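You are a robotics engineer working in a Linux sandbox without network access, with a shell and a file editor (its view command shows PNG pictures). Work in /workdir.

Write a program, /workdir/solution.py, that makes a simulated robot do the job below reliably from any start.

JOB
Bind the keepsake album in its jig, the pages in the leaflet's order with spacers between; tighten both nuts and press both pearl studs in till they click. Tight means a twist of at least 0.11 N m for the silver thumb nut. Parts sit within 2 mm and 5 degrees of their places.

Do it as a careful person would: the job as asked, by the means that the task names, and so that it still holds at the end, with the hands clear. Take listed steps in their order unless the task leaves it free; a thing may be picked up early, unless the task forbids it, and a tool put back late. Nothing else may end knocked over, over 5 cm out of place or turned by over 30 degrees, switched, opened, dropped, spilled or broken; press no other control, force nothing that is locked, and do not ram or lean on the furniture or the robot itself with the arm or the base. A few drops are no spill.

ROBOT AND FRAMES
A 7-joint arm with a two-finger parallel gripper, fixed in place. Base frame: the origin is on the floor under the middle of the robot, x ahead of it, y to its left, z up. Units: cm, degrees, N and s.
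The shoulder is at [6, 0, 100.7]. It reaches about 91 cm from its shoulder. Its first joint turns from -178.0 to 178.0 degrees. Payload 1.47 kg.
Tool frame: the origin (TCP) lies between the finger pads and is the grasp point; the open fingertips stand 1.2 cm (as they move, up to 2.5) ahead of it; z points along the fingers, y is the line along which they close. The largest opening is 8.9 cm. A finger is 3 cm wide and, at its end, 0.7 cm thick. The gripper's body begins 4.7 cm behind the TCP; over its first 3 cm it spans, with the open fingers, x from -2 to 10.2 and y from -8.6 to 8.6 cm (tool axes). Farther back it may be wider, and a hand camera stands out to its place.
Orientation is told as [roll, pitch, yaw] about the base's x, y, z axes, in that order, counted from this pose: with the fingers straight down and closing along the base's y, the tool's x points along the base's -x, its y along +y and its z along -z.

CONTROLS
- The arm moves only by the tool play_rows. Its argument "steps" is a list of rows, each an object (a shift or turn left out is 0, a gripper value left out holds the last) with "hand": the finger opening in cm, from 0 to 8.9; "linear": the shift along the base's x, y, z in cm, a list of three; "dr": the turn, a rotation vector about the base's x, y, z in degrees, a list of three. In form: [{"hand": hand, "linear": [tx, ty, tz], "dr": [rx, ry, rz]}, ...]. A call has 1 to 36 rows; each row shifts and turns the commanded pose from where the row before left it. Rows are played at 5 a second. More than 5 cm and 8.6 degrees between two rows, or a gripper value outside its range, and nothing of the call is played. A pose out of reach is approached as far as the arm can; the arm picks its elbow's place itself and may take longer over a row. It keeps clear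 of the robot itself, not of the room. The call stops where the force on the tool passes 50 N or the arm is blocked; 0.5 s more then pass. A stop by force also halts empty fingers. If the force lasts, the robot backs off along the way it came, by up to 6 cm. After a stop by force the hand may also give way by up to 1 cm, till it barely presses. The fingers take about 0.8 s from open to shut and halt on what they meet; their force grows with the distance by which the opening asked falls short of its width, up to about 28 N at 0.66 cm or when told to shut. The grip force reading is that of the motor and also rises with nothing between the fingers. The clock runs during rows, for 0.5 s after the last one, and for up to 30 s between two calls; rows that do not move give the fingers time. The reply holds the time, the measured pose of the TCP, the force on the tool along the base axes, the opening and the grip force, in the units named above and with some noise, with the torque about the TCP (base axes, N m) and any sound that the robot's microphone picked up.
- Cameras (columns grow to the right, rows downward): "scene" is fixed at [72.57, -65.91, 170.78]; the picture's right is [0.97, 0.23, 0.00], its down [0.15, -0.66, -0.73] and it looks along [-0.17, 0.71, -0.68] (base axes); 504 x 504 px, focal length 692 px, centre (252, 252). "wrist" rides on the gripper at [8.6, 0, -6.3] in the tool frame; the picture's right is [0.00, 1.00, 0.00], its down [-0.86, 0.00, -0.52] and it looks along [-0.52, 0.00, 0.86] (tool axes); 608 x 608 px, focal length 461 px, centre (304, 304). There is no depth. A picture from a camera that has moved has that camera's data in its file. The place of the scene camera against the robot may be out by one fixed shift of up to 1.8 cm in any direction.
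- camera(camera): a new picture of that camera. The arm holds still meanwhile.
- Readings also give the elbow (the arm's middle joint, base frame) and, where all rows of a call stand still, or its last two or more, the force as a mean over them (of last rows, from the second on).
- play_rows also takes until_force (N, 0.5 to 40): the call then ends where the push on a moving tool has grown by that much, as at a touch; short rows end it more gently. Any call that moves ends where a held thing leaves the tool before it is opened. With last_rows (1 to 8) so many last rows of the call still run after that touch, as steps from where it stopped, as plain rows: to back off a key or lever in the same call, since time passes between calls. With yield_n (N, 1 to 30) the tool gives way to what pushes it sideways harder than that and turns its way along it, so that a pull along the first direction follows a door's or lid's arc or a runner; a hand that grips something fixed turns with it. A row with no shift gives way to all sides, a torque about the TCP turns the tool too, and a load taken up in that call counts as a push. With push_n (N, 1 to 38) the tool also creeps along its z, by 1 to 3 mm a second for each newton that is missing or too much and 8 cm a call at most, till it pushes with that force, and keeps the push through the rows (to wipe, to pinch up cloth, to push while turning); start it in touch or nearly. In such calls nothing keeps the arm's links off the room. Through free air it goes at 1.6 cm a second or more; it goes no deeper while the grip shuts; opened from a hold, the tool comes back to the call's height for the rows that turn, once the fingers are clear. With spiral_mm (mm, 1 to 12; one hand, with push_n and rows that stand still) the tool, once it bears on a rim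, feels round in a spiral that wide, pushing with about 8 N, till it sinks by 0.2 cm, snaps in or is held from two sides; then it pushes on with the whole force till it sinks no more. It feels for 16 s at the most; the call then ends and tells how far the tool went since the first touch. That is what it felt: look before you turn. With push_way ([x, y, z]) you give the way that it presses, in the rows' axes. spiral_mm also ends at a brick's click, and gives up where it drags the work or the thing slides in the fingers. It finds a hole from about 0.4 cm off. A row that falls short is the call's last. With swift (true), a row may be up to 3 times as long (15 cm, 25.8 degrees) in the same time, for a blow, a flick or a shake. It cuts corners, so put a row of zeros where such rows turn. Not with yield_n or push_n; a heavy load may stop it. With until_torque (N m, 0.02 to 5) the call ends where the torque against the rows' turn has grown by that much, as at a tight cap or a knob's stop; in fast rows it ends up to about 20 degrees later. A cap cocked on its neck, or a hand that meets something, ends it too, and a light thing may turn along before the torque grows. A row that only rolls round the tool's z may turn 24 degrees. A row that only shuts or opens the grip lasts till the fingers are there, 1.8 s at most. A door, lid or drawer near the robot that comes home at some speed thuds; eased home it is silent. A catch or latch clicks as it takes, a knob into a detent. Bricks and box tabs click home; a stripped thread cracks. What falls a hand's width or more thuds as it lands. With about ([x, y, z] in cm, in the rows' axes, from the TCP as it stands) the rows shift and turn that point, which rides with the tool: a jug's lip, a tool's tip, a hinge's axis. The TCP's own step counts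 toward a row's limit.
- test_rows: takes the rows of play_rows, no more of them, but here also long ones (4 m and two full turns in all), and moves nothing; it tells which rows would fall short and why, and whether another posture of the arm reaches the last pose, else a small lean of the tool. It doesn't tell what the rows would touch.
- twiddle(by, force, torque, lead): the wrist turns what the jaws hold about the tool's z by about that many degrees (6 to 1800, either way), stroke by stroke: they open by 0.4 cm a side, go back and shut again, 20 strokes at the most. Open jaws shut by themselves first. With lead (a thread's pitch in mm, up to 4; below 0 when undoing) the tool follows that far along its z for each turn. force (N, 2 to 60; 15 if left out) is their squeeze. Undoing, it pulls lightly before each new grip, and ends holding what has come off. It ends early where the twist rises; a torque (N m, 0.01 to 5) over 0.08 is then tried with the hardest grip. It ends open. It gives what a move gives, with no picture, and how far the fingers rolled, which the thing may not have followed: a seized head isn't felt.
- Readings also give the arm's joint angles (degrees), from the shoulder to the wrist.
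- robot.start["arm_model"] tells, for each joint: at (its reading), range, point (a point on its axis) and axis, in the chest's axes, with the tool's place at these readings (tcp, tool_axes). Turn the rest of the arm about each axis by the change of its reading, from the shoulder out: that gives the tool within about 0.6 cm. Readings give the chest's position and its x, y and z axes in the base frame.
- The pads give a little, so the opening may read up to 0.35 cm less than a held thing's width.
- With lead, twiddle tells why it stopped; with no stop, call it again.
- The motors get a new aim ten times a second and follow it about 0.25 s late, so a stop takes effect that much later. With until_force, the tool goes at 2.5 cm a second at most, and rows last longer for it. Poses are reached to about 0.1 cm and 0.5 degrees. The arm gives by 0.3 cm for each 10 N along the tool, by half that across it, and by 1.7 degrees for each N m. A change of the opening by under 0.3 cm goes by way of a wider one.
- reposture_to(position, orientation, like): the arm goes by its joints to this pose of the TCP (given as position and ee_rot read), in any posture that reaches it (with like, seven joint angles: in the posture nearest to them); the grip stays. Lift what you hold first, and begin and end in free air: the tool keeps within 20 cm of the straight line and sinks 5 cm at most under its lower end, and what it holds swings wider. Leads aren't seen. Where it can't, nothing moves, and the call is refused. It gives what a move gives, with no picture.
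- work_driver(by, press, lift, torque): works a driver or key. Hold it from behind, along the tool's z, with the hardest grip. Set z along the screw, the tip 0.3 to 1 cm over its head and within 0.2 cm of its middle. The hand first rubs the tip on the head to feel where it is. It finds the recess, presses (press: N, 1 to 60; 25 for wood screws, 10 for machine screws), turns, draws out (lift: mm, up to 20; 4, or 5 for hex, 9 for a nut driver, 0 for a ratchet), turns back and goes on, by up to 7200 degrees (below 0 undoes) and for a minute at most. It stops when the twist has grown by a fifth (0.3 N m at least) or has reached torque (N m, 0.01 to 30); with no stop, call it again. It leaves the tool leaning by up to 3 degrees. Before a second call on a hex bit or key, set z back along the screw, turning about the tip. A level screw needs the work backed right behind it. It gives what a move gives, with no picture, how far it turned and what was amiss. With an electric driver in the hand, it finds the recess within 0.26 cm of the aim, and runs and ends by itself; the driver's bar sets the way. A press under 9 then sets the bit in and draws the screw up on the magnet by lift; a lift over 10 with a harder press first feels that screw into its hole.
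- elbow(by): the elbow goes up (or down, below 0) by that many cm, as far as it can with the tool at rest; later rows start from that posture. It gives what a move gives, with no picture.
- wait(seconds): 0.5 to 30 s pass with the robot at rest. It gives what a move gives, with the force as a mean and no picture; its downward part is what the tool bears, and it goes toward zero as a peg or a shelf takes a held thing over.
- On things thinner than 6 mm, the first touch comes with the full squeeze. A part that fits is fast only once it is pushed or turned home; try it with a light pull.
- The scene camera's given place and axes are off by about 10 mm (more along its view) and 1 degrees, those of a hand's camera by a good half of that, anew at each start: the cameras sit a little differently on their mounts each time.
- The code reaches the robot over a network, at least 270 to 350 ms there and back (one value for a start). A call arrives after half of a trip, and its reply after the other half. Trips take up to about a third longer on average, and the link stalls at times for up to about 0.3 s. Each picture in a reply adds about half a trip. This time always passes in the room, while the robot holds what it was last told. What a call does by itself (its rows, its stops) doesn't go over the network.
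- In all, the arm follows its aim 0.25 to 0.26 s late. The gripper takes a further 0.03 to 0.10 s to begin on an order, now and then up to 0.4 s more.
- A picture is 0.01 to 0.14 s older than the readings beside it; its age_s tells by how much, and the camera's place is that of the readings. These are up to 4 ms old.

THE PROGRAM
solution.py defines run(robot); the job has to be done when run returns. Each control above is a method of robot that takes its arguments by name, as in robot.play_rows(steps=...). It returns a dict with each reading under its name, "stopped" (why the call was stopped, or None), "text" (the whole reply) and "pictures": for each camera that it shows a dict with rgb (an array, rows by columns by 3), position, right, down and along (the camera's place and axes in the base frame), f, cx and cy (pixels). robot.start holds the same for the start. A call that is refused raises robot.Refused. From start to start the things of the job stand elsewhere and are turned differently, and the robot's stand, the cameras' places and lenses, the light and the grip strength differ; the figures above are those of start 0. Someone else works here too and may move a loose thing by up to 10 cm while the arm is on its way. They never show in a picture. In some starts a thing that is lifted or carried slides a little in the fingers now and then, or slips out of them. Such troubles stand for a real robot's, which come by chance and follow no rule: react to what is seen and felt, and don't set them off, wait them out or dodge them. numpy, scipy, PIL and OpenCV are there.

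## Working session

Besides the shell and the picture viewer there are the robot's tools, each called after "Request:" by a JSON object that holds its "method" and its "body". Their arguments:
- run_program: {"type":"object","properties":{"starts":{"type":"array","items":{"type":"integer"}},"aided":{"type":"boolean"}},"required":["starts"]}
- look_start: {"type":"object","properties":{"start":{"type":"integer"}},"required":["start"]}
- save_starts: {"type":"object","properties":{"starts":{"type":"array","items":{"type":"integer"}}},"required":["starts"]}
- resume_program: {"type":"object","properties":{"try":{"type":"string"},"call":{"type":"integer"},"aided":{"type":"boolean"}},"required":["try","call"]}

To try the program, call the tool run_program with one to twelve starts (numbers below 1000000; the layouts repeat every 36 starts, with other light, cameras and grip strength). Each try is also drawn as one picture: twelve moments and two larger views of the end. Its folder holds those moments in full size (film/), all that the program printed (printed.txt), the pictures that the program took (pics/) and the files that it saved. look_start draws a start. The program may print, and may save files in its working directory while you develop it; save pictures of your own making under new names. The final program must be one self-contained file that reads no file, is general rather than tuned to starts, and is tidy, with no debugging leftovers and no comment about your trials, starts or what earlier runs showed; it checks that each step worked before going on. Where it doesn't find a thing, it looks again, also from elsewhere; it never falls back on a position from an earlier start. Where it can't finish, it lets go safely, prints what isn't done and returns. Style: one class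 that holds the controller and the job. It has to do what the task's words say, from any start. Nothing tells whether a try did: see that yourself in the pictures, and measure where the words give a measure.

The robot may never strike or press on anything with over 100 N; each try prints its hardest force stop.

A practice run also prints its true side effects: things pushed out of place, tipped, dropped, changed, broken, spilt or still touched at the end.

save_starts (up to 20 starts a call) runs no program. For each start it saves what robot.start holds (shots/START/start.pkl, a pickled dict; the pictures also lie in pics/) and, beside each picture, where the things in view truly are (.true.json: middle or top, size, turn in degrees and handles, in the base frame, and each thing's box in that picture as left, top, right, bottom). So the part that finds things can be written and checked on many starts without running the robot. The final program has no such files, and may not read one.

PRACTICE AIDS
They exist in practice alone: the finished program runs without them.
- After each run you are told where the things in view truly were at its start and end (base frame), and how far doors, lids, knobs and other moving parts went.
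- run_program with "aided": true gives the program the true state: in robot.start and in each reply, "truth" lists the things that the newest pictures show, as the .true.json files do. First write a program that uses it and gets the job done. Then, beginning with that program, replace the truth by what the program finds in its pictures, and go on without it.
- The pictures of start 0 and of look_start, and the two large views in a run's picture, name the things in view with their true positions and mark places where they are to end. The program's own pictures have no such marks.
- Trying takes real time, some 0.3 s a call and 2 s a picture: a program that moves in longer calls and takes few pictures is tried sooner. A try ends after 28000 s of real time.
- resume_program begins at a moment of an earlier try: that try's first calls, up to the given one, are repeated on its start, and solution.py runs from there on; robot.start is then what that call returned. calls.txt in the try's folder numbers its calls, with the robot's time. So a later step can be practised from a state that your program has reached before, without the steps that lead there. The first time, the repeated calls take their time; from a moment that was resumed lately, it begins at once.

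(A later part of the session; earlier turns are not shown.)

```bash
cd /workdir; cat src/60_job.py src/70_run.py
```

```text
    # ---------------------------------------------------------------- the stack

    def release_height(self, seat, grip, kind):
        """How far over its seat a plate must be let go for the fingers to stay clear, or None."""
        if abs(grip[1, 2]) > 0.12:
            return None
        obstacles = self.obstacles()
        for height in np.arange(0.05, min(0.9, self.table + POST_TOP - seat[2, 3] - 0.25), 0.05):
            tool = moved(seat @ np.linalg.inv(grip), height * Z)
            if not (self.reaches(tool) and self.reaches(moved(tool, 6 * Z), 0.3)):
                return None
            if gap(self.hand_boxes(tool, kind.width + 0.7) + self.finger_boxes(tool, kind.width), obstacles) > 0.1:
                return height
        return None

    def thread_plate(self, seat):
        """Lowers the held plate over the posts and lets it go just over its seat; tells whether it did."""
        part = self.held
        entry = moved(seat, (self.table + POST_TOP + part.kind.size[2] - seat[2, 3]) * Z)
        for aside in ((0, 0), (0, 0), (0.15, 0), (-0.15, 0), (0, 0.15), (0, -0.15)):
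            above = moved(entry @ np.linalg.inv(part.grip), 1.6 * Z)
            if not (self.travel(above) and self.holding() and self.measure_grip()):
                return False
            height = self.release_height(seat, part.grip, part.kind)
            if height is None:
                return False
            if not self.ease_to(entry @ shift(*aside) @ np.linalg.inv(part.grip), (1.0, 0.6, 0.25, -0.5), 8):
                tool = moved(seat @ np.linalg.inv(part.grip), height * Z)
                self.ease_to(tool, np.linspace(self.tool[2, 3] - tool[2, 3], 0, 3)[1:], 8)
                if self.holding():
                    self.let_go()
                return True
            self.play([moved(self.aim, 1.8 * Z)], step=0.6)
            if not self.holding():
                return False
        return False

    def on_posts(self, kind, seat):
        """The pose of a plate that has the posts through it, at its seat or hanging over it, or None."""
        stiffness = (2 if kind is SPACER else 0.1, 0.1, 0, 0, 0, 0)
        for pixel in ((0, -170), (90, -60)):
            view, fits = self.look_at(seat[:3, 3], 20, pixel=pixel), []
            for height in np.arange(0, self.table + POST_TOP + 0.4 - seat[2, 3], 0.8) if view else ():
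                guess = moved(seat, height * Z)
                if length(self.face_colour(view, kind, guess)[:2] - kind.colour) < 0.22:
                    frame, share = self.fit([view], kind, guess, (0.5, 0.3, 0.15), stiffness)
                    if share > 0.55 and self.threaded(kind, frame) and frame[2, 3] > seat[2, 3] - 0.35:
                        fits.append((share, frame))
                        if share > 0.85:
                            break
            if fits:
                return max(fits, key=lambda fit: fit[0])[1]
        return None

    def press_down(self, top):
        """Pushes whatever hangs on the posts down to that height, with a fingertip outside each post."""
        tool = pose(self.tool_axes(bearing(self.album[:3, 0]) - 90),
                    carry(self.album, (0, POST_Y + 0.7, top + self.fingertip(8.4))))
        above = moved(tool, (POST_TOP + 1 - top) * Z)
        if self.travel(above, 8.4):
            self.ease_to(tool, np.linspace(POST_TOP + 0.6 - top, 0.05, 4), 6)
            self.play([above], step=1.5)

    def bite(self, kind, grip):
        """How far the fingertips reach down past the face of a plate that is held so."""
        tips = lattice((-FINGER_HALF_WIDTH, FINGER_HALF_WIDTH), (0,), (self.fingertip(kind.width),))
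        return -local(grip, tips)[:, 2].min()

    def stack(self, kind, top):
        """Puts the next plate on the posts, with its upper face at that height."""
        def seat():
            return self.album @ shift(0, POST_Y if kind is SPACER else 0, top)

        def suits(grip):
            return self.bite(kind, grip) > SHALLOW and self.release_height(seat(), grip, kind) is not None

        for _ in range(5):
            part = self.fetch(kind, suits)
            self.thread_plate(seat())
            if self.holding() and self.put_down():
                continue
            for attempt in range(5):
                frame = self.on_posts(kind, seat())
                if frame is None:
                    break
                if frame[2, 3] < self.table + top + 0.3 and angle(frame[:3, 2], Z) < 4:
                    if kind is not SPACER:
                        self.note_album(frame)
                    part.frame, part.done = seat(), True
                    return
                if attempt and frame[2, 3] < self.table + top + 0.7:
                    downhill = frame[:3, 2] * (1, 1, 0) - 0.02 * self.album[:3, 1]
                    self.shift_album(carry(self.album, (-POST_X, POST_Y, POST_TOP + 0.1)), downhill)
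                else:
                    self.press_down(top)
            if frame is not None and frame[2, 3] < self.table + POST_TOP - 0.7:
                raise Unfinished(f"a {kind.name} does not lie flat on the stack")
        raise Unfinished(f"a {kind.name} would not go onto the posts")

    # ---------------------------------------------------------------- nuts and studs

    def upright_tool(self, kind, grip, seat, spare):
        """The tool pose that holds a round part upright at its seat, with room to open, or None."""
        obstacles, up = self.obstacles(), grip[:3, 2]
        lean = bearing(np.array([-up[2], up[0]]))
        for side in (-90, 0, -180, -60, -120, -30, -150, 30, -210, 90) if abs(up[1]) < 0.3 and -30 < lean < 65 else ():
            axes = self.tool_axes(bearing(self.album[:3, 0]) + side, lean)
            tool = pose(axes, seat - axes @ grip[:3, 3])
            hand = self.hand_boxes(tool, kind.width + 0.85)
            if (self.reaches(tool) and self.reaches(moved(tool, 4 * Z)) and gap(hand[6:], obstacles) > 0.4
                    and gap(hand[:6] + self.finger_boxes(tool, kind.width), obstacles) > spare):
                return tool
        return None

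    def view_album(self):
        """Two close views of the front cover on the stack, which also tell its pose."""
        cover = self.placed(COVER)[0]
        views = [self.look_at(cover.frame[:3, 3], 18, pixel=(aside, -60)) for aside in (-130, 130)]
        if not all(views):
            raise Unfinished("the album could not be looked at")
        for view, part in product(views, self.placed(NUT) + self.placed(STUD)):
            self.blank(view, view.clear, box(part.frame, *part.kind.spans))
        frame, share = self.fit(views, COVER, cover.frame, (0.5, 0.3, 0.15))
        if share < 0.5:
            frame, share = self.fit(views, plate(COVER.name, COVER.colour, COVER.size), cover.frame, (0.5, 0.3, 0.15))
        if share < 0.5:
            raise Unfinished("the front cover is not in its place")
        cover.frame = frame
        self.note_album(frame)
        return views, frame

    def lifts_album(self):
        """Raises the held part a little, and goes back down if the album comes along with it."""
        low, before = self.tool, self.snap()
        self.play([moved(self.aim, 0.32 * Z)], step=0.2, rest=2)
        after = self.snap()
        points = carry(self.placed(COVER)[0].frame, lattice(np.arange(-5.6, 5.7, 0.1), np.arange(-2.7, 2.8, 0.1), (0,)))
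        points = points[self.shown(before, points) & self.shown(after, points)]
        at_first = self.sample(before, before.rgb, points)
        with_hand, with_table = (abs(self.sample(view, after.rgb, points) - at_first).mean()
                                 for view in (before, after))
        if with_hand < with_table:
            self.ease_to(low, (0,), 3)
        return with_hand < with_table

    def insert(self, kind, mouth, depth):
        """Fetches a round part and touches down with it around a point until its foot sinks in there.

        The first touch is beside the point: it tells how far from the camera the part is held.
        Returns the part, let go there, or None.
        """
        def seated(grip, spare=-0.1):
            return self.upright_tool(kind, grip, mouth - (kind.spans[2][0] + depth) * Z, spare)

        part, clicks = self.fetch(kind, lambda grip: seated(grip, 0.22) is not None), self.clicks
        for probes in PROBES:
            tool = seated(part.grip)
            if tool is None or not (self.travel(moved(tool, 1.7 * Z)) and self.holding() and self.measure_grip()):
                break
            tool = seated(part.grip)
            if tool is None or not self.travel(moved(tool, 1.7 * Z)):
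                break
            for along, across in (BESIDE, *probes):
                aside = along * np.cross(tool[:3, 1], Z) + across * tool[:3, 1]
                self.ease_to(moved(tool, aside + depth * Z), (0.8, 0.55, 0.35, -depth - 0.4), 3)
                if not self.holding():
                    return None
                if self.clicks > clicks:
                    return self.let_go(3)
                high = self.tool[2, 3] - tool[2, 3] - depth
                if (along, across) == BESIDE:
                    ray = tool[:3, :3] @ (part.grip - self.mount)[:3, 3]
                    error = ray * np.clip(high, -0.35, 0.35) / ray[2]
                    part.grip, tool = moved(part.grip, -error @ tool[:3, :3]), moved(tool, error)
                elif high < -depth / 2:
                    return self.let_go(3)
                if self.lifts_album():
                    return self.let_go(3)
        if self.holding():
            self.put_down()
        return None

    def straddle(self, place):
        """Sets the open fingers on both sides of a post, or of the nut on it; tells whether it could."""
        tool = pose(self.tool_axes(bearing(self.album[:3, 0]) - 90), place + (self.fingertip(NUT.width) - 0.25) * Z)
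        return self.travel(moved(tool, 3 * Z), NUT.width + 1.2) and not self.ease_to(tool, (1.6, 1.0, 0))

    def leave_post(self):
        self.set_hand(NUT.width + 1.2)
        self.play([moved(self.aim, 1.0 * Z), moved(self.aim, 4 * Z)], step=1.5, rest=2)

    def tighten(self, nut):
        """Takes the nut anew along its axis and turns it until it resists; tells whether it did."""
        if not self.straddle(nut.frame[:3, 3]):
            return False
        start = self.tool
        for _ in range(4):
            reason = self.note(self.robot.twiddle(by=1800, force=15, torque=NUT_TORQUE, lead=NUT_LEAD))["stopped"]
            if reason:
                break
        nut.frame = moved(nut.frame, (self.tool[2, 3] - start[2, 3]) * Z)
        self.leave_post()
        stall = re.search(r"about ([\d.]+) N m", reason or "")
        return "torque asked" in (reason or "") or bool(stall) and float(stall[1]) > TIGHT_ENOUGH

    def shift_album(self, handle, way):
        """Draws the album a little by a post or a nut at that place, so that it drops off the jig's rim."""
        if self.straddle(handle):
            self.set_hand(0)
            self.play([moved(self.aim, 0.35 * unit(way))], step=0.1, rest=2, until_force=4)
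            self.leave_post()

    def seat_album(self):
        """Draws the bound album off the jig's rim, if one of its edges stands too high."""
        for _ in range(4):
            cover = self.view_album()[1]
            edges = lattice((-PAGE_LENGTH / 2, PAGE_LENGTH / 2), (-PAGE_WIDTH / 2, PAGE_WIDTH / 2), (0,))
            excess = carry(cover, edges)[:, 2] - self.table - np.tile((FORE_EDGE_TOP, SPINE_TOP), 2)
            if excess.max() < 0.26:
                return
            self.shift_album(carry(cover, (-POST_X, POST_Y, 0.65)), self.album[:3, :3] @ (-excess @ np.sign(edges)))
        raise Unfinished("the album does not lie flat in its jig")

    def standing_at(self, views, kind, foot, heights):
        """The nut or stud last handled, if the views show it upright over this pose at about these heights."""
        fits = [self.fit(views, kind, foot @ shift(z=height), (0.2, 0.12, 0.08), (9, 9, 9, 3, 3, 0))
                for height in heights]
        frame, share = max(fits, key=lambda fit: fit[1])
        x, y, z = local(foot, frame[:3, 3])
        if share < 0.6 or np.hypot(x, y) > (0.3 if kind is NUT else 0.2) or z > max(heights) + 0.15:
            return None
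        part = new_part(kind, frame, np.inf)
        self.parts = [other for other in self.parts if other.done or other.kind is not kind
                      or other.doubt < np.inf and length((other.frame - frame)[:3, 3]) > 1] + [part]
        return part

    def fasten(self, x):
        """Screws a nut down tight on the post at this x, and returns it."""
        self.take_overview()
        for attempt in range(7):
            views, cover = self.view_album()
            foot = cover @ shift(x, POST_Y)
            nut = attempt and self.standing_at(views, NUT, foot, (0.65, 0.9, 1.15, 1.4))
            if not nut:
                guess = pose(place=carry(foot, POST_PROUD * Z))
                tip, share = self.fit(views, POST, guess, (0.2, 0.12, 0.08), (9, 9, 9, 3, 3, 3))
                nut = self.insert(NUT, (tip if share > 0.6 else guess)[:3, 3], 0.4)
            if nut and self.tighten(nut):
                nut.frame, nut.done = foot @ shift(z=0.65), True
                return nut
        raise Unfinished("a nut would not go onto its post")

    def push_stud(self, hole, wanted):
        """Presses on the stud in a hole with the shut fingertips, and harder while clicks are wanting."""
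        tool = pose(self.tool_axes(bearing(self.album[:3, 0]) - 90), carry(hole, (0, -0.3, 1.1 + self.fingertip(0))))
        if self.travel(moved(tool, 2 * Z), 0):
            self.ease_to(tool, (1.0, 0), 4)
            for force in (10, 20, 30):
                self.play([], rest=6, push_n=force)
                if self.clicks >= wanted:
                    break
            self.play([moved(self.tool, 3 * Z)], step=1.0)

    def press_stud(self, x):
        """Sets a stud into the cover's hole at this x and presses it till it has clicked and stays in."""
        self.take_overview()
        wanted = len(self.placed(STUD)) + 1
        for attempt in range(7):
            views, cover = self.view_album()
            hole = cover @ shift(x, STUD_Y)
            stud = attempt and self.standing_at(views, STUD, hole, (0.35, 0.5)) or self.insert(STUD, hole[:3, 3], 0.3)
            if not stud:
                continue
            self.push_stud(hole, wanted)
            if self.clicks < wanted and self.placed(STUD):
                self.push_stud(cover @ shift(-x, STUD_Y), wanted)
            if self.clicks >= wanted:
                stud.frame, stud.done = hole @ shift(z=0.35), True
                return
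        raise Unfinished("a stud would not click in")

    # ---------------------------------------------------------------- the job

    def build_stack(self):
        """Stacks a spacer and a page in turn, in the leaflet's order, and the front cover last."""
        self.find_jig()
        pages, top = self.read_leaflet(), BACK_COVER_TOP
        self.survey()
        for page in pages + [COVER]:
            for kind in (SPACER, page):
                top += kind.size[2] + 0.007
                self.stack(kind, top)
        self.restore_rest()

    def fasten_nuts(self):
        """Screws on both nuts, then tries them again, since each draws the stack down under the other."""
        for nut in [self.fasten(x) for x in (-POST_X, POST_X)]:
            if not any(self.tighten(nut) for _ in range(3)):
                raise Unfinished("a nut did not stay tight")

    def press_studs(self):
        self.clicks = 0
        for x in (-STUD_X, STUD_X):
            self.press_stud(x)

    def leave(self):
        """Sets down whatever is held, puts the page rest back and takes the hand clear."""
        if self.holding():
            self.put_down()
        if self.jig is not None:
            self.restore_rest()
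            self.withdraw()

    def do_job(self):
        steps = [("stacking the album", self.build_stack), ("tightening the nuts", self.fasten_nuts),
                 ("pressing in the studs", self.press_studs), ("seating the album in its jig", self.seat_album)]
        try:
            while steps:
                steps[0][1]()
                steps.pop(0)
            print("The album is bound.")
        except (Unfinished, self.robot.Refused) as trouble:
            print(f"Stopped, since {trouble}. Not done: {', '.join(name for name, _ in steps)}.")
        try:
            self.leave()
        except (Unfinished, self.robot.Refused) as trouble:
            print(f"The hand could not be cleared, since {trouble}.")


def run(robot):
    AlbumBinder(robot).do_job()
```

```bash
cd /workdir; sed -n 440,505p runs/050_start246/log.txt | cut -c1-230; ls runs/050_start246 | head -30; cat whole.py | head -60; cat build.sh
```

```text
1150 play [-24.33   2.36   9.8 ] lag [-0.01  0.04  0.03] [0. 0. 0.]  F [0.0, 0.6, -0.5] o 2.96 [ 19  24  34 112 -18  48  47]
1152 play [-24.16   2.16   5.04] lag [-0.21  0.1   0.13] [0. 0. 0.]  F [-0.2, -0.5, 0.4] o 2.96 [ 21  29  30 114 -22  42  49]
1154 play [-24.14   2.55   4.6 ] lag [-0.07  0.03  0.1 ] [0. 0. 0.]  F [0.8, 0.0, -0.4] o 2.96 [ 21  30  30 113 -22  42  49]
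1157 play [-24.23   2.33   3.63] lag [-0.16 -0.01  0.03] [0. 0. 0.]  F [-0.5, -0.6, -0.6] o 2.96 [ 22  31  29 114 -23  41  50]
1159 play [-24.24   2.34   3.64] lag [-0.16 -0.02  0.02] [0. 0. 0.]  F [-0.4, -0.5, -0.6] o 1.75 [ 22  31  29 114 -23  41  50]
1160 play [-24.15   2.36   4.22] lag [-0.1   0.05  0.04] [0. 0. 0.]  F [-0.3, -0.1, 0.4] o 1.75 [ 22  30  30 114 -22  42  50]
1162 play [-24.22   2.29   6.62] lag [-0.19  0.02  0.04] [0. 0. 0.]  F [1.3, -0.2, -0.6] o 1.75 [ 20  27  31 113 -20  44  48]
1162 v86 grip_at: True thumb nut [-24.15   2.39   1.45] yaw 45.1 tilt [-0. -0.] lean 0 yaw -165 d0.60 o1.75 [0.09 0.05 2.19] pitch -0.0 roll -0.0
1166 play [3.71 1.75 9.62] lag [-0.14  0.12  0.23] [-0.  -0.1 -0.3]  F [0.4, 0.0, 0.4] o 1.75 [ -5  32  30 101 -20  52 -11]
1168 play [3.69 1.75 9.64] lag [ 0.01 -0.   -0.01] [0. 0. 0.]  F [-0.3, 0.2, 0.0] o 1.75 [  6  29  17 101 -11  51 -17]
1168 v87 see_grip: True [ 0.12 -0.02  2.18] pitch 0.6 roll 0.0 (array([0.91, 0.93, 0.92, 1.  ]), np.float64(0.0))
1171 play [3.61 1.81 9.84] lag [-0.04 -0.05 -0.01] [ 0.1 -0.1  0.2]  F [0.1, 0.5, 0.6] o 1.75 [  5  29  18 102 -10  50 -17]
1173 play [3.9  1.89 9.39] lag [ 0.01 -0.18 -0.07] [ 0.2 -0.1 -0.1]  F [0.4, -1.4, -0.1] o 1.75 [  5  29  17 102 -11  50 -17]
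1175 play [4.08 1.93 9.17] lag [ 0.09 -0.12 -0.15] [ 0.3 -0.   0.1]  F [0.5, 0.0, -0.1] o 1.75 [  5  30  17 102 -11  50 -18]
1177 play [3.97 1.83 8.87] lag [ 0.08 -0.17 -0.14] [ 0.2 -0.   0.1]  F [0.1, 0.2, -1.3] o 1.75 [  5  30  17 102 -11  50 -17]
1178 play [4.08 1.9  8.54] lag  [ 0. -0.  0.] stopped in row 4: the force on the tool  F [0.8, 0.1, 0.3] o 1.75 [  5  30  17 102 -11  49 -17]
1178 v87 ease_to: stopped at [0.06 0.06 0.01] F [0.8, 0.1, 0.3] stopped in row 4: the force on the tool 
1180 play [4.06 1.89 8.78] lag [-0.01 -0.02  0.08] [-0.   0.   0.1]  F [0.4, 0.8, 0.4] o 1.75 [  5  30  17 102 -11  50 -17]
1183 play [3.72 1.82 9.49] lag [-0.04  0.04 -0.07] [-0.2  0.   0.1]  F [-0.1, 0.4, -0.7] o 1.72 [  5  29  17 102 -11  50 -17]
1185 play [3.57 1.82 9.13] lag [-0.08 -0.05 -0.11] [-0.3  0.   0.1]  F [0.1, 0.5, 0.0] o 1.72 [  6  29  17 102 -11  50 -17]
1187 play [3.56 1.84 8.96] lag [-0.09 -0.15 -0.18] [-0.   0.   0.1]  F [0.1, 0.2, 0.0] o 1.72 [  5  29  18 102 -10  49 -17]
1189 play [3.68 1.87 8.19] lag  [ 0.2 -0.   0.1] stopped in row 6: the force on the tool  F [-0.4, -0.4, 0.5] o 1.72 [  5  30  17 102 -11  48 -17]
1189 v89 ease_to: stopped at [ 0.02  0.02 -0.35] F [-0.4, -0.4, 0.5] stopped in row 6: the force on the tool 
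1190 play [3.77 1.83 8.18] lag [-0.04  0.09  0.01] [0. 0. 0.]  F [0.9, 0.2, 0.2] o 2.57 [  5  30  17 103 -11  48 -17]
1192 play [ 3.75  1.85 11.13] lag [-0.02  0.06  0.06] [ 0.1 -0.1  0. ]  F [0.1, -0.1, 0.4] o 2.57 [  5  28  18 101 -10  52 -18]
1192 v89 insert: True thumb nut mouth [3.64 1.99 5.71] foot [3.72 2.   8.3 ]
1194 play [ 3.71  1.96 11.1 ] lag [-0.05  0.05  0.18] [-0.1  0.1  0. ]  F [-0.4, 0.2, -1.0] o 2.96 [  6  28  18 100 -10  54 -17]
1197 play [ 3.71  1.99 10.11] lag [-0.08  0.1  -0.05] [-0.3  0.3  0. ]  F [0.1, 0.3, 0.8] o 2.96 [  6  29  17 100 -11  52 -17]
1199 play [3.62 2.08 9.18] lag [-0.02  0.06  0.04] [-0.1  0.3  0. ]  F [-0.2, 0.6, -0.6] o 2.96 [  6  30  17 101 -11  51 -17]
1201 play [3.7 2.  8.3] lag [-0.03  0.09  0.02] [0.  0.3 0. ]  F [0.2, -0.1, 0.3] o 2.96 [  6  31  17 101 -11  50 -17]
1263 twiddle [3.61 1.88 8.13] fingers rolled: 1110.0 | strokes: 7
1331 twiddle [3.61 1.92 8.18] fingers rolled: 1080.0 | strokes: 7
1354 twiddle [3.66 1.97 8.38] ped: the force on the tool passed its limit at 50 N (the readings are from after the stop); the commanded pose is now the measured one | fingers rolled: 87.0 | strokes: 3
1356 play [3.67 1.97 8.39] lag [ 0.01  0.   -0.01] [0. 0. 0.]  F [0.8, -0.1, -0.1] o 2.89 [ 23  29  -3 102   2  49  59]
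1358 play [ 3.63  2.11 12.41] lag [-0.01 -0.14 -0.03] [-0.1 -0.1  0. ]  F [0.4, -0.4, -0.3] o 2.89 [ 24  26  -3 100   2  54  60]
1358 v89 tighten: False [ 3.63  2.11 12.41] joints allow a turn about the tool's z of: [150.0, -270.0] | stops so far: 1, the hardest at 50 N
1364 play [ 4.87 -7.06 13.75] lag [ 0.03 -0.04 -0.09] [ 0.1 -0.   0.1]  F [-0.1, -0.5, 0.8] o 8.8 [ -2   2  16 138  52  19 -78]
1367 play [-0.58 -8.52 13.86] lag [ 0.12 -0.02 -0.18] [ 0.2  0.3 -0.1]  F [0.1, -0.4, 0.1] o 8.8 [  -3    0   15  138   49   38 -101]
1367 v91 view_album: [-0.03  0.15  4.87] yaw -0.6 tilt [-3.4 -0.1]
1367 v91 standing_at: ERR ValueError('matmul: Input operand 1 does not have enough dimensions (has 0, gufunc core with signature (n?,k),(k,m?)->(n?,m?) requires 1)')
1372 play [ 3.71  1.87 10.84] lag [-0.08  0.07 -0.11] [ 0.1 -0.  -0.1]  F [-0.4, 0.5, -0.2] o 2.97 [ 16  27   5 101  -3  52 -22]
1375 play [3.51 1.91 9.19] lag [-0.11 -0.06  0.03] [ 0.3 -0.  -0.1]  F [-0.6, 0.0, -0.4] o 2.97 [ 16  28   5 102  -3  50 -21]
1377 play [3.64 2.01 8.71] lag [-0.05 -0.06  0.04] [-0.1 -0.1 -0.2]  F [0.2, 0.4, 0.3] o 2.97 [ 17  29   5 101  -4  50 -21]
1379 play [3.68 1.99 7.76] lag [-0.   -0.02  0.01] [ 0.1 -0.1 -0.2]  F [-0.4, -0.5, 0.8] o 2.97 [ 16  30   5 102  -3  48 -21]
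1390 twiddle [3.63 2.   7.78] stops so far: 1, the hardest at 50 N | fingers rolled: 2.0 | strokes: 2 | stopped: the twist at the wrist rose to the torque asked for
1392 play [3.63 2.   7.78] lag [0. 0. 0.] [0. 0. 0.]  F [1.0, -0.6, 0.2] o 2.9 [ 17  30   4 102  -3  48 -18]
1394 play [ 3.85  2.04 11.83] lag [ 0.05  0.22 -0.05] [ 0.1 -0.1 -0. ]  F [-1.0, 0.6, 0.0] o 2.93 [ 16  27   5 100  -2  54 -18]
1394 v91 tighten: True [ 3.85  2.04 11.83] joints allow a turn about the tool's z of: [230.0, -190.0] | stops so far: 1, the hardest at 50 N
1396 play [-3.42  1.86 10.62] lag [-0.21  0.09  0.15] [-0.1  0.1  0. ]  F [-0.7, 1.0, 0.6] o 2.86 [ 21  23   7 108  -4  50 -14]
1399 play [-3.74  2.28  9.41] lag [-0.   -0.13  0.12] [-0.1  0.1  0.1]  F [0.0, 0.1, 0.9] o 2.86 [ 21  25   7 107  -4  48 -14]
1401 play [-3.35  1.93  8.96] lag [-0.14  0.03 -0.07] [-0.2  0.2  0.1]  F [0.3, 0.6, 0.2] o 2.86 [ 21  25   7 108  -4  48 -14]
1404 play [-3.48  2.16  7.7 ] lag [-0.05  0.06  0.01] [-0.3  0.3  0.2]  F [-0.2, 0.0, 0.0] o 2.86 [ 21  26   7 108  -4  46 -14]
1421 twiddle [-3.53  2.12  7.71] stops so far: 1, the hardest at 50 N | fingers rolled: 58.0 | strokes: 2 | stopped: the twist at the wrist rose to the torque asked for
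1422 play [-3.54  2.13  7.71] lag [ 0.01 -0.01  0.  ] [0. 0. 0.]  F [0.3, 0.4, 0.0] o 2.95 [ 22  26   6 109  -3  45  -2]
1424 play [-3.6   2.25 11.65] lag [ 0.11 -0.1   0.06] [0. 0. 0.]  F [-0.1, -0.5, -0.8] o 2.95 [ 22  22   6 107  -3  51  -2]
1424 v91 tighten: True [-3.6   2.25 11.65] joints allow a turn about the tool's z of: [210.0, -210.0] | stops so far: 1, the hardest at 50 N
1426 play [ 3.69  2.13 10.63] lag [0.09 0.1  0.05] [ 0.3 -0.1  0.1]  F [0.5, 0.0, 0.4] o 2.95 [ 15  28   6 100  -3  52 -21]
1429 play [3.54 2.04 9.36] lag [ 0.09  0.06 -0.03] [-0.  -0.3  0.3]  F [-0.5, -0.4, 0.4] o 2.95 [ 16  29   6 101  -4  50 -21]
1431 play [3.47 1.93 8.75] lag [-0.03 -0.06 -0.11] [ 0.1  0.1 -0.1]  F [-0.5, 0.0, 0.1] o 2.95 [ 15  29   6 101  -4  50 -21]
1434 play [3.72 2.06 7.58] lag [-0.01  0.07 -0.01] [ 0.3  0.1 -0. ]  F [0.1, -0.4, 0.1] o 2.95 [ 15  30   6 102  -4  48 -21]
1448 twiddle [3.63 2.06 7.61] stops so far: 1, the hardest at 50 N | fingers rolled: 52.0 | strokes: 2 | stopped: the twist at the wrist rose to the torque asked for
1450 play [3.64 2.07 7.61] lag [ 0.01  0.01 -0.  ] [0. 0. 0.]  F [0.5, -0.2, 0.0] o 2.97 [ 15  30   7 101  -5  48 -23]
1452 play [ 3.72  2.15 11.58] lag [0.08 0.09 0.03] [0. 0. 0.]  F [0.6, -0.3, -1.0] o 2.97 [ 14  27   7 100  -4  54 -23]
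1452 v91 tighten: True [ 3.72  2.15 11.58] joints allow a turn about the tool's z of: [230.0, -180.0] | stops so far: 1, the hardest at 50 N
1455 play [-0.03 -6.41 27.7 ] lag [ 0.24 -0.08 -0.05] [-0.1 -0.2  0. ]  F [0.3, -0.4, -0.4] o 8.82 [ 10 -16   6 136  28  36 -48]
1459 play [ 4.86 -6.8  13.59] lag [ 0.16 -0.05  0.14] [-0.1  0.1  0.1]  F [-1.3, -0.1, 0.3] o 8.82 [ 13   3   1 138  53  19 -78]
calls.txt
film
film.png
log.txt
pics
printed.txt
solution.py
steps.txt
v001.pkl
v002.pkl
v003.pkl
v004.pkl
v005.pkl
v006.pkl
v007.pkl
v008.pkl
v009.pkl
v010.pkl
v011.pkl
v012.pkl
v013.pkl
v014.pkl
v015.pkl
v016.pkl
v017.pkl
v018.pkl
v019.pkl
v020.pkl
v021.pkl
v022.pkl
import sys; sys.path.insert(0,'/workdir')
from dev import *
import dev
def run(robot):
    c=Dev(robot); dev._twiddle(c); c.do_job(); print('t',c.reading['t'])
#!/bin/bash
cd /workdir; cat src/*.py > main.py
```

```bash
cd /workdir; grep -h twiddle runs/05*/log.txt runs/047*/log.txt | cut -c1-200 | awk '{print}' | head -150
```

```text
758 twiddle [-3.71  2.02  8.04] fingers rolled: 1090.0 | strokes: 7
826 twiddle [-3.63  1.92  7.89] fingers rolled: 1070.0 | strokes: 7
860 twiddle [-3.59  2.01  7.78] fingers rolled: 184.0 | strokes: 4 | stopped: the twist at the wrist rose to the torque asked for
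1010 twiddle [3.6  1.96 7.99] fingers rolled: 1090.0 | strokes: 7
1079 twiddle [3.64 1.99 7.93] fingers rolled: 1070.0 | strokes: 7
1103 twiddle [3.6  1.99 7.97] fingers rolled: 99.0 | strokes: 3 | stopped: the twist at the wrist rose to the torque asked for
1130 twiddle [-3.53  2.16  7.87] fingers rolled: 21.0 | strokes: 2 | stopped: the twist at the wrist rose to the torque asked for
1157 twiddle [3.6  1.86 7.85] fingers rolled: 22.0 | strokes: 2 | stopped: the twist at the wrist rose to the torque asked for
770 twiddle [-3.57  1.92  8.01] fingers rolled: 1090.0 | strokes: 7
838 twiddle [-3.68  1.91  7.8 ] fingers rolled: 1080.0 | strokes: 7
865 twiddle [-3.67  1.99  7.75] fingers rolled: 143.0 | strokes: 3 | stopped: the twist at the wrist rose to the torque asked for
1017 twiddle [3.63 1.97 8.01] fingers rolled: 1100.0 | strokes: 7
1087 twiddle [3.55 1.98 7.99] fingers rolled: 1080.0 | strokes: 7
1106 twiddle [3.57 1.97 7.99] fingers rolled: 2.0 | strokes: 2 | stopped: the twist at the wrist rose to the torque asked for
1132 twiddle [-3.59  2.06  7.72] fingers rolled: 2.0 | strokes: 2 | stopped: the twist at the wrist rose to the torque asked for
1158 twiddle [3.65 2.13 7.88] fingers rolled: 23.0 | strokes: 2 | stopped: the twist at the wrist rose to the torque asked for
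748 twiddle [-3.65  2.    8.05] fingers rolled: 1090.0 | strokes: 7
817 twiddle [-3.62  2.06  7.9 ] fingers rolled: 1070.0 | strokes: 7
850 twiddle [-3.6   2.06  7.87] fingers rolled: 194.0 | strokes: 4 | stopped: the twist at the wrist rose to the torque asked for
1013 twiddle [3.67 1.93 7.83] fingers rolled: 1090.0 | strokes: 7
1081 twiddle [3.57 2.13 7.63] fingers rolled: 1080.0 | strokes: 7
1105 twiddle [3.49 1.95 7.58] fingers rolled: 99.0 | strokes: 3 | stopped: the twist at the wrist rose to the torque asked for
1133 twiddle [-3.61  1.98  7.68] fingers rolled: 22.0 | strokes: 2 | stopped: the twist at the wrist rose to the torque asked for
1159 twiddle [3.57 2.08 7.67] fingers rolled: 29.0 | strokes: 2 | stopped: the twist at the wrist rose to the torque asked for
755 twiddle [-3.54  2.04  8.04] fingers rolled: 1260.0 | strokes: 8
829 twiddle [-3.57  2.08  7.83] fingers rolled: 937.0 | strokes: 8 | stopped: the twist at the wrist rose to the torque asked for
1046 twiddle [3.5  2.02 8.19] fingers rolled: 1090.0 | strokes: 7
1115 twiddle [3.68 1.9  7.96] fingers rolled: 1080.0 | strokes: 7
1139 twiddle [3.67 1.94 7.9 ] fingers rolled: 94.0 | strokes: 3 | stopped: the twist at the wrist rose to the torque asked for
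1169 twiddle [-3.56  2.11  7.82] fingers rolled: 55.0 | strokes: 2 | stopped: the twist at the wrist rose to the torque asked for
1195 twiddle [3.58 2.04 7.9 ] fingers rolled: 22.0 | strokes: 2 | stopped: the twist at the wrist rose to the torque asked for
870 twiddle [-3.5   1.97  8.28] fingers rolled: 1110.0 | strokes: 7
938 twiddle [-3.56  1.99  8.21] fingers rolled: 1080.0 | strokes: 7
980 twiddle [-3.57  2.01  8.16] fingers rolled: 204.0 | strokes: 4 | stopped: the twist at the wrist rose to the torque asked for
1196 twiddle [3.66 1.88 8.21] fingers rolled: 1110.0 | strokes: 7
1265 twiddle [3.75 1.97 8.08] fingers rolled: 1080.0 | strokes: 7
1290 twiddle [3.55 1.98 8.04] fingers rolled: 92.0 | strokes: 3 | stopped: the twist at the wrist rose to the torque asked for
1318 twiddle [-3.54  1.97  7.82] fingers rolled: 17.0 | strokes: 2 | stopped: the twist at the wrist rose to the torque asked for
1343 twiddle [3.6  2.05 7.79] fingers rolled: 2.0 | strokes: 2 | stopped: the twist at the wrist rose to the torque asked for
942 twiddle [-3.69  2.    8.41] fingers rolled: 1120.0 | strokes: 7
1006 twiddle [-3.62  1.85  8.15] fingers rolled: 900.0 | strokes: 6
1038 twiddle [-3.58  1.89  8.09] fingers rolled: 184.0 | strokes: 4 | stopped: the twist at the wrist rose to the torque asked for
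1207 twiddle [3.57 2.03 8.02] fingers rolled: 1120.0 | strokes: 7
1275 twiddle [3.69 1.95 7.8 ] fingers rolled: 1080.0 | strokes: 7
1310 twiddle [3.66 1.92 7.78] fingers rolled: 184.0 | strokes: 4 | stopped: the twist at the wrist rose to the torque asked for
1337 twiddle [-3.56  2.18  7.86] fingers rolled: 11.0 | strokes: 2 | stopped: the twist at the wrist rose to the torque asked for
1363 twiddle [3.56 2.03 7.7 ] fingers rolled: 11.0 | strokes: 2 | stopped: the twist at the wrist rose to the torque asked for
755 twiddle [-3.51  1.91  8.23] fingers rolled: 1100.0 | strokes: 7
823 twiddle [-3.48  1.92  8.09] fingers rolled: 1080.0 | strokes: 7
857 twiddle [-3.55  1.93  8.08] fingers rolled: 184.0 | strokes: 4 | stopped: the twist at the wrist rose to the torque asked for
1008 twiddle [3.62 1.97 7.95] fingers rolled: 1110.0 | strokes: 7
1074 twiddle [3.58 1.97 7.82] fingers rolled: 807.0 | strokes: 7 | stopped: the twist at the wrist rose to the torque asked for
1100 twiddle [-3.55  2.18  7.9 ] fingers rolled: 22.0 | strokes: 2 | stopped: the twist at the wrist rose to the torque asked for
1125 twiddle [3.64 2.07 7.78] fingers rolled: 2.0 | strokes: 2 | stopped: the twist at the wrist rose to the torque asked for
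875 twiddle [-3.68  2.03  8.11] fingers rolled: 1110.0 | strokes: 7
954 twiddle [-3.51  2.02  7.98] fingers rolled: 1080.0 | strokes: 8
974 twiddle [-3.51  2.02  7.98] fingers rolled: 17.0 | strokes: 2 | stopped: the twist at the wrist rose to the torque asked for
1128 twiddle [3.58 1.93 7.99] fingers rolled: 1110.0 | strokes: 7
1205 twiddle [3.61 1.96 7.82] fingers rolled: 1045.0 | strokes: 8 | stopped: the twist at the wrist rose to the torque asked for
1233 twiddle [-3.55  2.03  7.83] fingers rolled: 2.0 | strokes: 2 | stopped: the twist at the wrist rose to the torque asked for
1258 twiddle [3.61 2.15 7.89] fingers rolled: 11.0 | strokes: 2 | stopped: the twist at the wrist rose to the torque asked for
766 twiddle [-3.51  1.99  8.1 ] fingers rolled: 1240.0 | strokes: 8
842 twiddle [-3.58  2.05  8.09] fingers rolled: 958.0 | strokes: 8 | stopped: the twist at the wrist rose to the torque asked for
1134 twiddle [3.62 1.92 7.97] fingers rolled: 1080.0 | strokes: 7
1203 twiddle [3.59 1.85 7.82] fingers rolled: 1110.0 | strokes: 7
1228 twiddle [3.56 1.91 7.87] fingers rolled: 108.0 | strokes: 3 | stopped: the twist at the wrist rose to the torque asked for
1261 twiddle [-3.54  2.08  7.85] fingers rolled: 75.0 | strokes: 2 | stopped: the twist at the wrist rose to the torque asked for
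1286 twiddle [3.56 2.01 7.81] fingers rolled: 2.0 | strokes: 2 | stopped: the twist at the wrist rose to the torque asked for
939 twiddle [-3.57  1.91  7.99] fingers rolled: 1110.0 | strokes: 7
1008 twiddle [-3.59  1.89  7.88] fingers rolled: 1080.0 | strokes: 7
1033 twiddle [-3.62  1.93  7.89] fingers rolled: 68.0 | strokes: 2 | stopped: the twist at the wrist rose to the torque asked for
1263 twiddle [3.61 1.88 8.13] fingers rolled: 1110.0 | strokes: 7
1331 twiddle [3.61 1.92 8.18] fingers rolled: 1080.0 | strokes: 7
1354 twiddle [3.66 1.97 8.38] ped: the force on the tool passed its limit at 50 N (the readings are from after the stop); the commanded pose is now the measured one | fingers rolled: 87.0 | strokes: 3
1390 twiddle [3.63 2.   7.78] stops so far: 1, the hardest at 50 N | fingers rolled: 2.0 | strokes: 2 | stopped: the twist at the wrist rose to the torque asked for
1421 twiddle [-3.53  2.12  7.71] stops so far: 1, the hardest at 50 N | fingers rolled: 58.0 | strokes: 2 | stopped: the twist at the wrist rose to the torque asked for
1448 twiddle [3.63 2.06 7.61] stops so far: 1, the hardest at 50 N | fingers rolled: 52.0 | strokes: 2 | stopped: the twist at the wrist rose to the torque asked for
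762 twiddle [-3.46  2.03  8.2 ] fingers rolled: 1100.0 | strokes: 7
831 twiddle [-3.55  2.01  8.08] fingers rolled: 1070.0 | strokes: 7
865 twiddle [-3.52  2.07  8.03] fingers rolled: 183.0 | strokes: 4 | stopped: the twist at the wrist rose to the torque asked for
1015 twiddle [3.6  2.01 8.06] fingers rolled: 1100.0 | strokes: 7
1082 twiddle [3.71 2.08 7.98] fingers rolled: 1080.0 | strokes: 7
1106 twiddle [3.66 2.09 7.93] fingers rolled: 131.0 | strokes: 3 | stopped: the twist at the wrist rose to the torque asked for
1134 twiddle [-3.51  2.11  7.83] fingers rolled: 2.0 | strokes: 2 | stopped: the twist at the wrist rose to the torque asked for
1159 twiddle [3.58 2.03 7.77] fingers rolled: 2.0 | strokes: 2 | stopped: the twist at the wrist rose to the torque asked for
854 twiddle [-3.6   1.91  7.84] fingers rolled: 1100.0 | strokes: 7
922 twiddle [-3.53  1.96  7.69] fingers rolled: 1080.0 | strokes: 7
956 twiddle [-3.54  1.99  7.66] fingers rolled: 185.0 | strokes: 4 | stopped: the twist at the wrist rose to the torque asked for
1190 twiddle [3.66 1.91 8.28] fingers rolled: 1100.0 | strokes: 7
1259 twiddle [3.7  2.   8.05] fingers rolled: 1080.0 | strokes: 7
1283 twiddle [3.62 1.97 8.1 ] fingers rolled: 108.0 | strokes: 3 | stopped: the twist at the wrist rose to the torque asked for
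1313 twiddle [-3.64  2.1   7.83] fingers rolled: 52.0 | strokes: 2 | stopped: the twist at the wrist rose to the torque asked for
1339 twiddle [3.7  2.04 7.81] fingers rolled: 23.0 | strokes: 2 | stopped: the twist at the wrist rose to the torque asked for
806 twiddle [-3.52  1.94  8.35] fingers rolled: 1100.0 | strokes: 7
874 twiddle [-3.55  1.88  8.21] fingers rolled: 1080.0 | strokes: 7
910 twiddle [-3.46  2.03  8.19] fingers rolled: 184.0 | strokes: 4 | stopped: the twist at the wrist rose to the torque asked for
1065 twiddle [3.66 1.98 8.04] fingers rolled: 1100.0 | strokes: 7
1124 twiddle [3.62 2.05 7.83] fingers rolled: 900.0 | strokes: 6
1159 twiddle [3.65 2.01 7.67] fingers rolled: 235.0 | strokes: 4 | stopped: it turns too hard, or the strokes slip, at about 0.16 N m
1185 twiddle [-3.58  1.88  7.92] fingers rolled: 2.0 | strokes: 2 | stopped: the twist at the wrist rose to the torque asked for
1210 twiddle [3.69 2.06 7.78] fingers rolled: 2.0 | strokes: 2 | stopped: the twist at the wrist rose to the torque asked for
768 twiddle [-3.61  1.9   8.06] fingers rolled: 1100.0 | strokes: 7
837 twiddle [-3.42  2.04  7.9 ] fingers rolled: 1080.0 | strokes: 7
863 twiddle [-3.51  2.02  7.86] fingers rolled: 108.0 | strokes: 3 | stopped: the twist at the wrist rose to the torque asked for
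1006 twiddle [3.61 1.94 7.93] fingers rolled: 1110.0 | strokes: 7
1074 twiddle [3.68 1.98 7.65] fingers rolled: 1080.0 | strokes: 7
1098 twiddle [3.64 1.97 7.66] fingers rolled: 93.0 | strokes: 3 | stopped: the twist at the wrist rose to the torque asked for
1124 twiddle [-3.54  2.06  7.76] fingers rolled: 2.0 | strokes: 2 | stopped: the twist at the wrist rose to the torque asked for
1148 twiddle [3.66 1.99 7.75] fingers rolled: 12.0 | strokes: 2 | stopped: the twist at the wrist rose to the torque asked for
743 twiddle [-3.65  1.98  7.97] fingers rolled: 1070.0 | strokes: 7
811 twiddle [-3.63  2.02  7.83] fingers rolled: 1080.0 | strokes: 7
836 twiddle [-3.66  2.    7.86] fingers rolled: 170.0 | strokes: 3 | stopped: the twist at the wrist rose to the torque asked for
982 twiddle [3.52 2.07 8.2 ] fingers rolled: 1110.0 | strokes: 7
1050 twiddle [3.58 2.   8.05] fingers rolled: 1080.0 | strokes: 7
1076 twiddle [3.63 1.98 8.08] fingers rolled: 132.0 | strokes: 3 | stopped: the twist at the wrist rose to the torque asked for
1102 twiddle [-3.65  1.92  7.75] fingers rolled: 2.0 | strokes: 2 | stopped: the twist at the wrist rose to the torque asked for
1127 twiddle [3.57 2.15 7.9 ] fingers rolled: 22.0 | strokes: 2 | stopped: the twist at the wrist rose to the torque asked for
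792 twiddle [-3.47  2.09  8.08] fingers rolled: 1090.0 | strokes: 7
860 twiddle [-3.51  2.07  7.88] fingers rolled: 1080.0 | strokes: 7
895 twiddle [-3.45  2.11  7.88] fingers rolled: 184.0 | strokes: 4 | stopped: the twist at the wrist rose to the torque asked for
1052 twiddle [3.54 1.93 8.17] fingers rolled: 1100.0 | strokes: 7
1120 twiddle [3.7  1.98 8.08] fingers rolled: 1080.0 | strokes: 7
1145 twiddle [3.73 1.86 8.02] fingers rolled: 131.0 | strokes: 3 | stopped: the twist at the wrist rose to the torque asked for
1173 twiddle [-3.57  1.92  7.73] fingers rolled: 22.0 | strokes: 2 | stopped: the twist at the wrist rose to the torque asked for
1198 twiddle [3.62 2.17 7.7 ] fingers rolled: 11.0 | strokes: 2 | stopped: the twist at the wrist rose to the torque asked for
744 twiddle [-3.57  1.85  8.28] fingers rolled: 1100.0 | strokes: 7
824 twiddle [-3.53  1.93  8.1 ] fingers rolled: 1080.0 | strokes: 8
844 twiddle [-3.56  1.94  8.08] fingers rolled: 18.0 | strokes: 2 | stopped: the twist at the wrist rose to the torque asked for
1008 twiddle [3.52 1.95 8.14] fingers rolled: 1110.0 | strokes: 7
1076 twiddle [3.54 1.93 8.03] fingers rolled: 1080.0 | strokes: 7
1100 twiddle [3.58 2.01 7.97] fingers rolled: 52.0 | strokes: 2 | stopped: the twist at the wrist rose to the torque asked for
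1125 twiddle [-3.58  2.07  7.89] fingers rolled: 3.0 | strokes: 2 | stopped: the twist at the wrist rose to the torque asked for
1150 twiddle [3.55 1.98 7.8 ] fingers rolled: 2.0 | strokes: 2 | stopped: the twist at the wrist rose to the torque asked for
793 twiddle [-3.63  1.85  8.15] fingers rolled: 1120.0 | strokes: 7
871 twiddle [-3.55  1.94  8.05] fingers rolled: 1040.0 | strokes: 8 | stopped: it turns too hard, or the strokes slip, at about 0.13 N m
914 twiddle [-3.57  2.05  7.66] fingers rolled: 75.0 | strokes: 2 | stopped: the twist at the wrist rose to the torque asked for
1124 twiddle [3.59 1.93 8.11] fingers rolled: 1120.0 | strokes: 7
1192 twiddle [3.54 1.89 8.07] fingers rolled: 1080.0 | strokes: 7
1227 twiddle [3.56 1.93 8.11] fingers rolled: 211.0 | strokes: 4 | stopped: the twist at the wrist rose to the torque asked for
1257 twiddle [-3.6   2.06  7.7 ] fingers rolled: 52.0 | strokes: 2 | stopped: the twist at the wrist rose to the torque asked for
1281 twiddle [3.66 2.09 7.68] fingers rolled: 2.0 | strokes: 2 | stopped: the twist at the wrist rose to the torque asked for
779 twiddle [-3.49  1.96  8.06] fingers rolled: 1080.0 | strokes: 7
847 twiddle [-3.6   2.06  7.84] fingers rolled: 1080.0 | strokes: 7
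881 twiddle [-3.57  2.02  7.84] fingers rolled: 184.0 | strokes: 4 | stopped: the twist at the wrist rose to the torque asked for
1050 twiddle [3.58 1.99 7.91] fingers rolled: 1090.0 | strokes: 7
1118 twiddle [3.71 2.02 7.64] fingers rolled: 1070.0 | strokes: 7
1141 twiddle [3.65 2.01 7.62] fingers rolled: 92.0 | strokes: 3 | stopped: the twist at the wrist rose to the torque asked for
1169 twiddle [-3.57  2.01  7.89] fingers rolled: 18.0 | strokes: 2 | stopped: the twist at the wrist rose to the torque asked for
1192 twiddle [3.56 2.02 7.66] fingers rolled: 2.0 | strokes: 2 | stopped: the twist at the wrist rose to the torque asked for
743 twiddle [-3.56  1.91  7.94] fingers rolled: 1120.0 | strokes: 7
```

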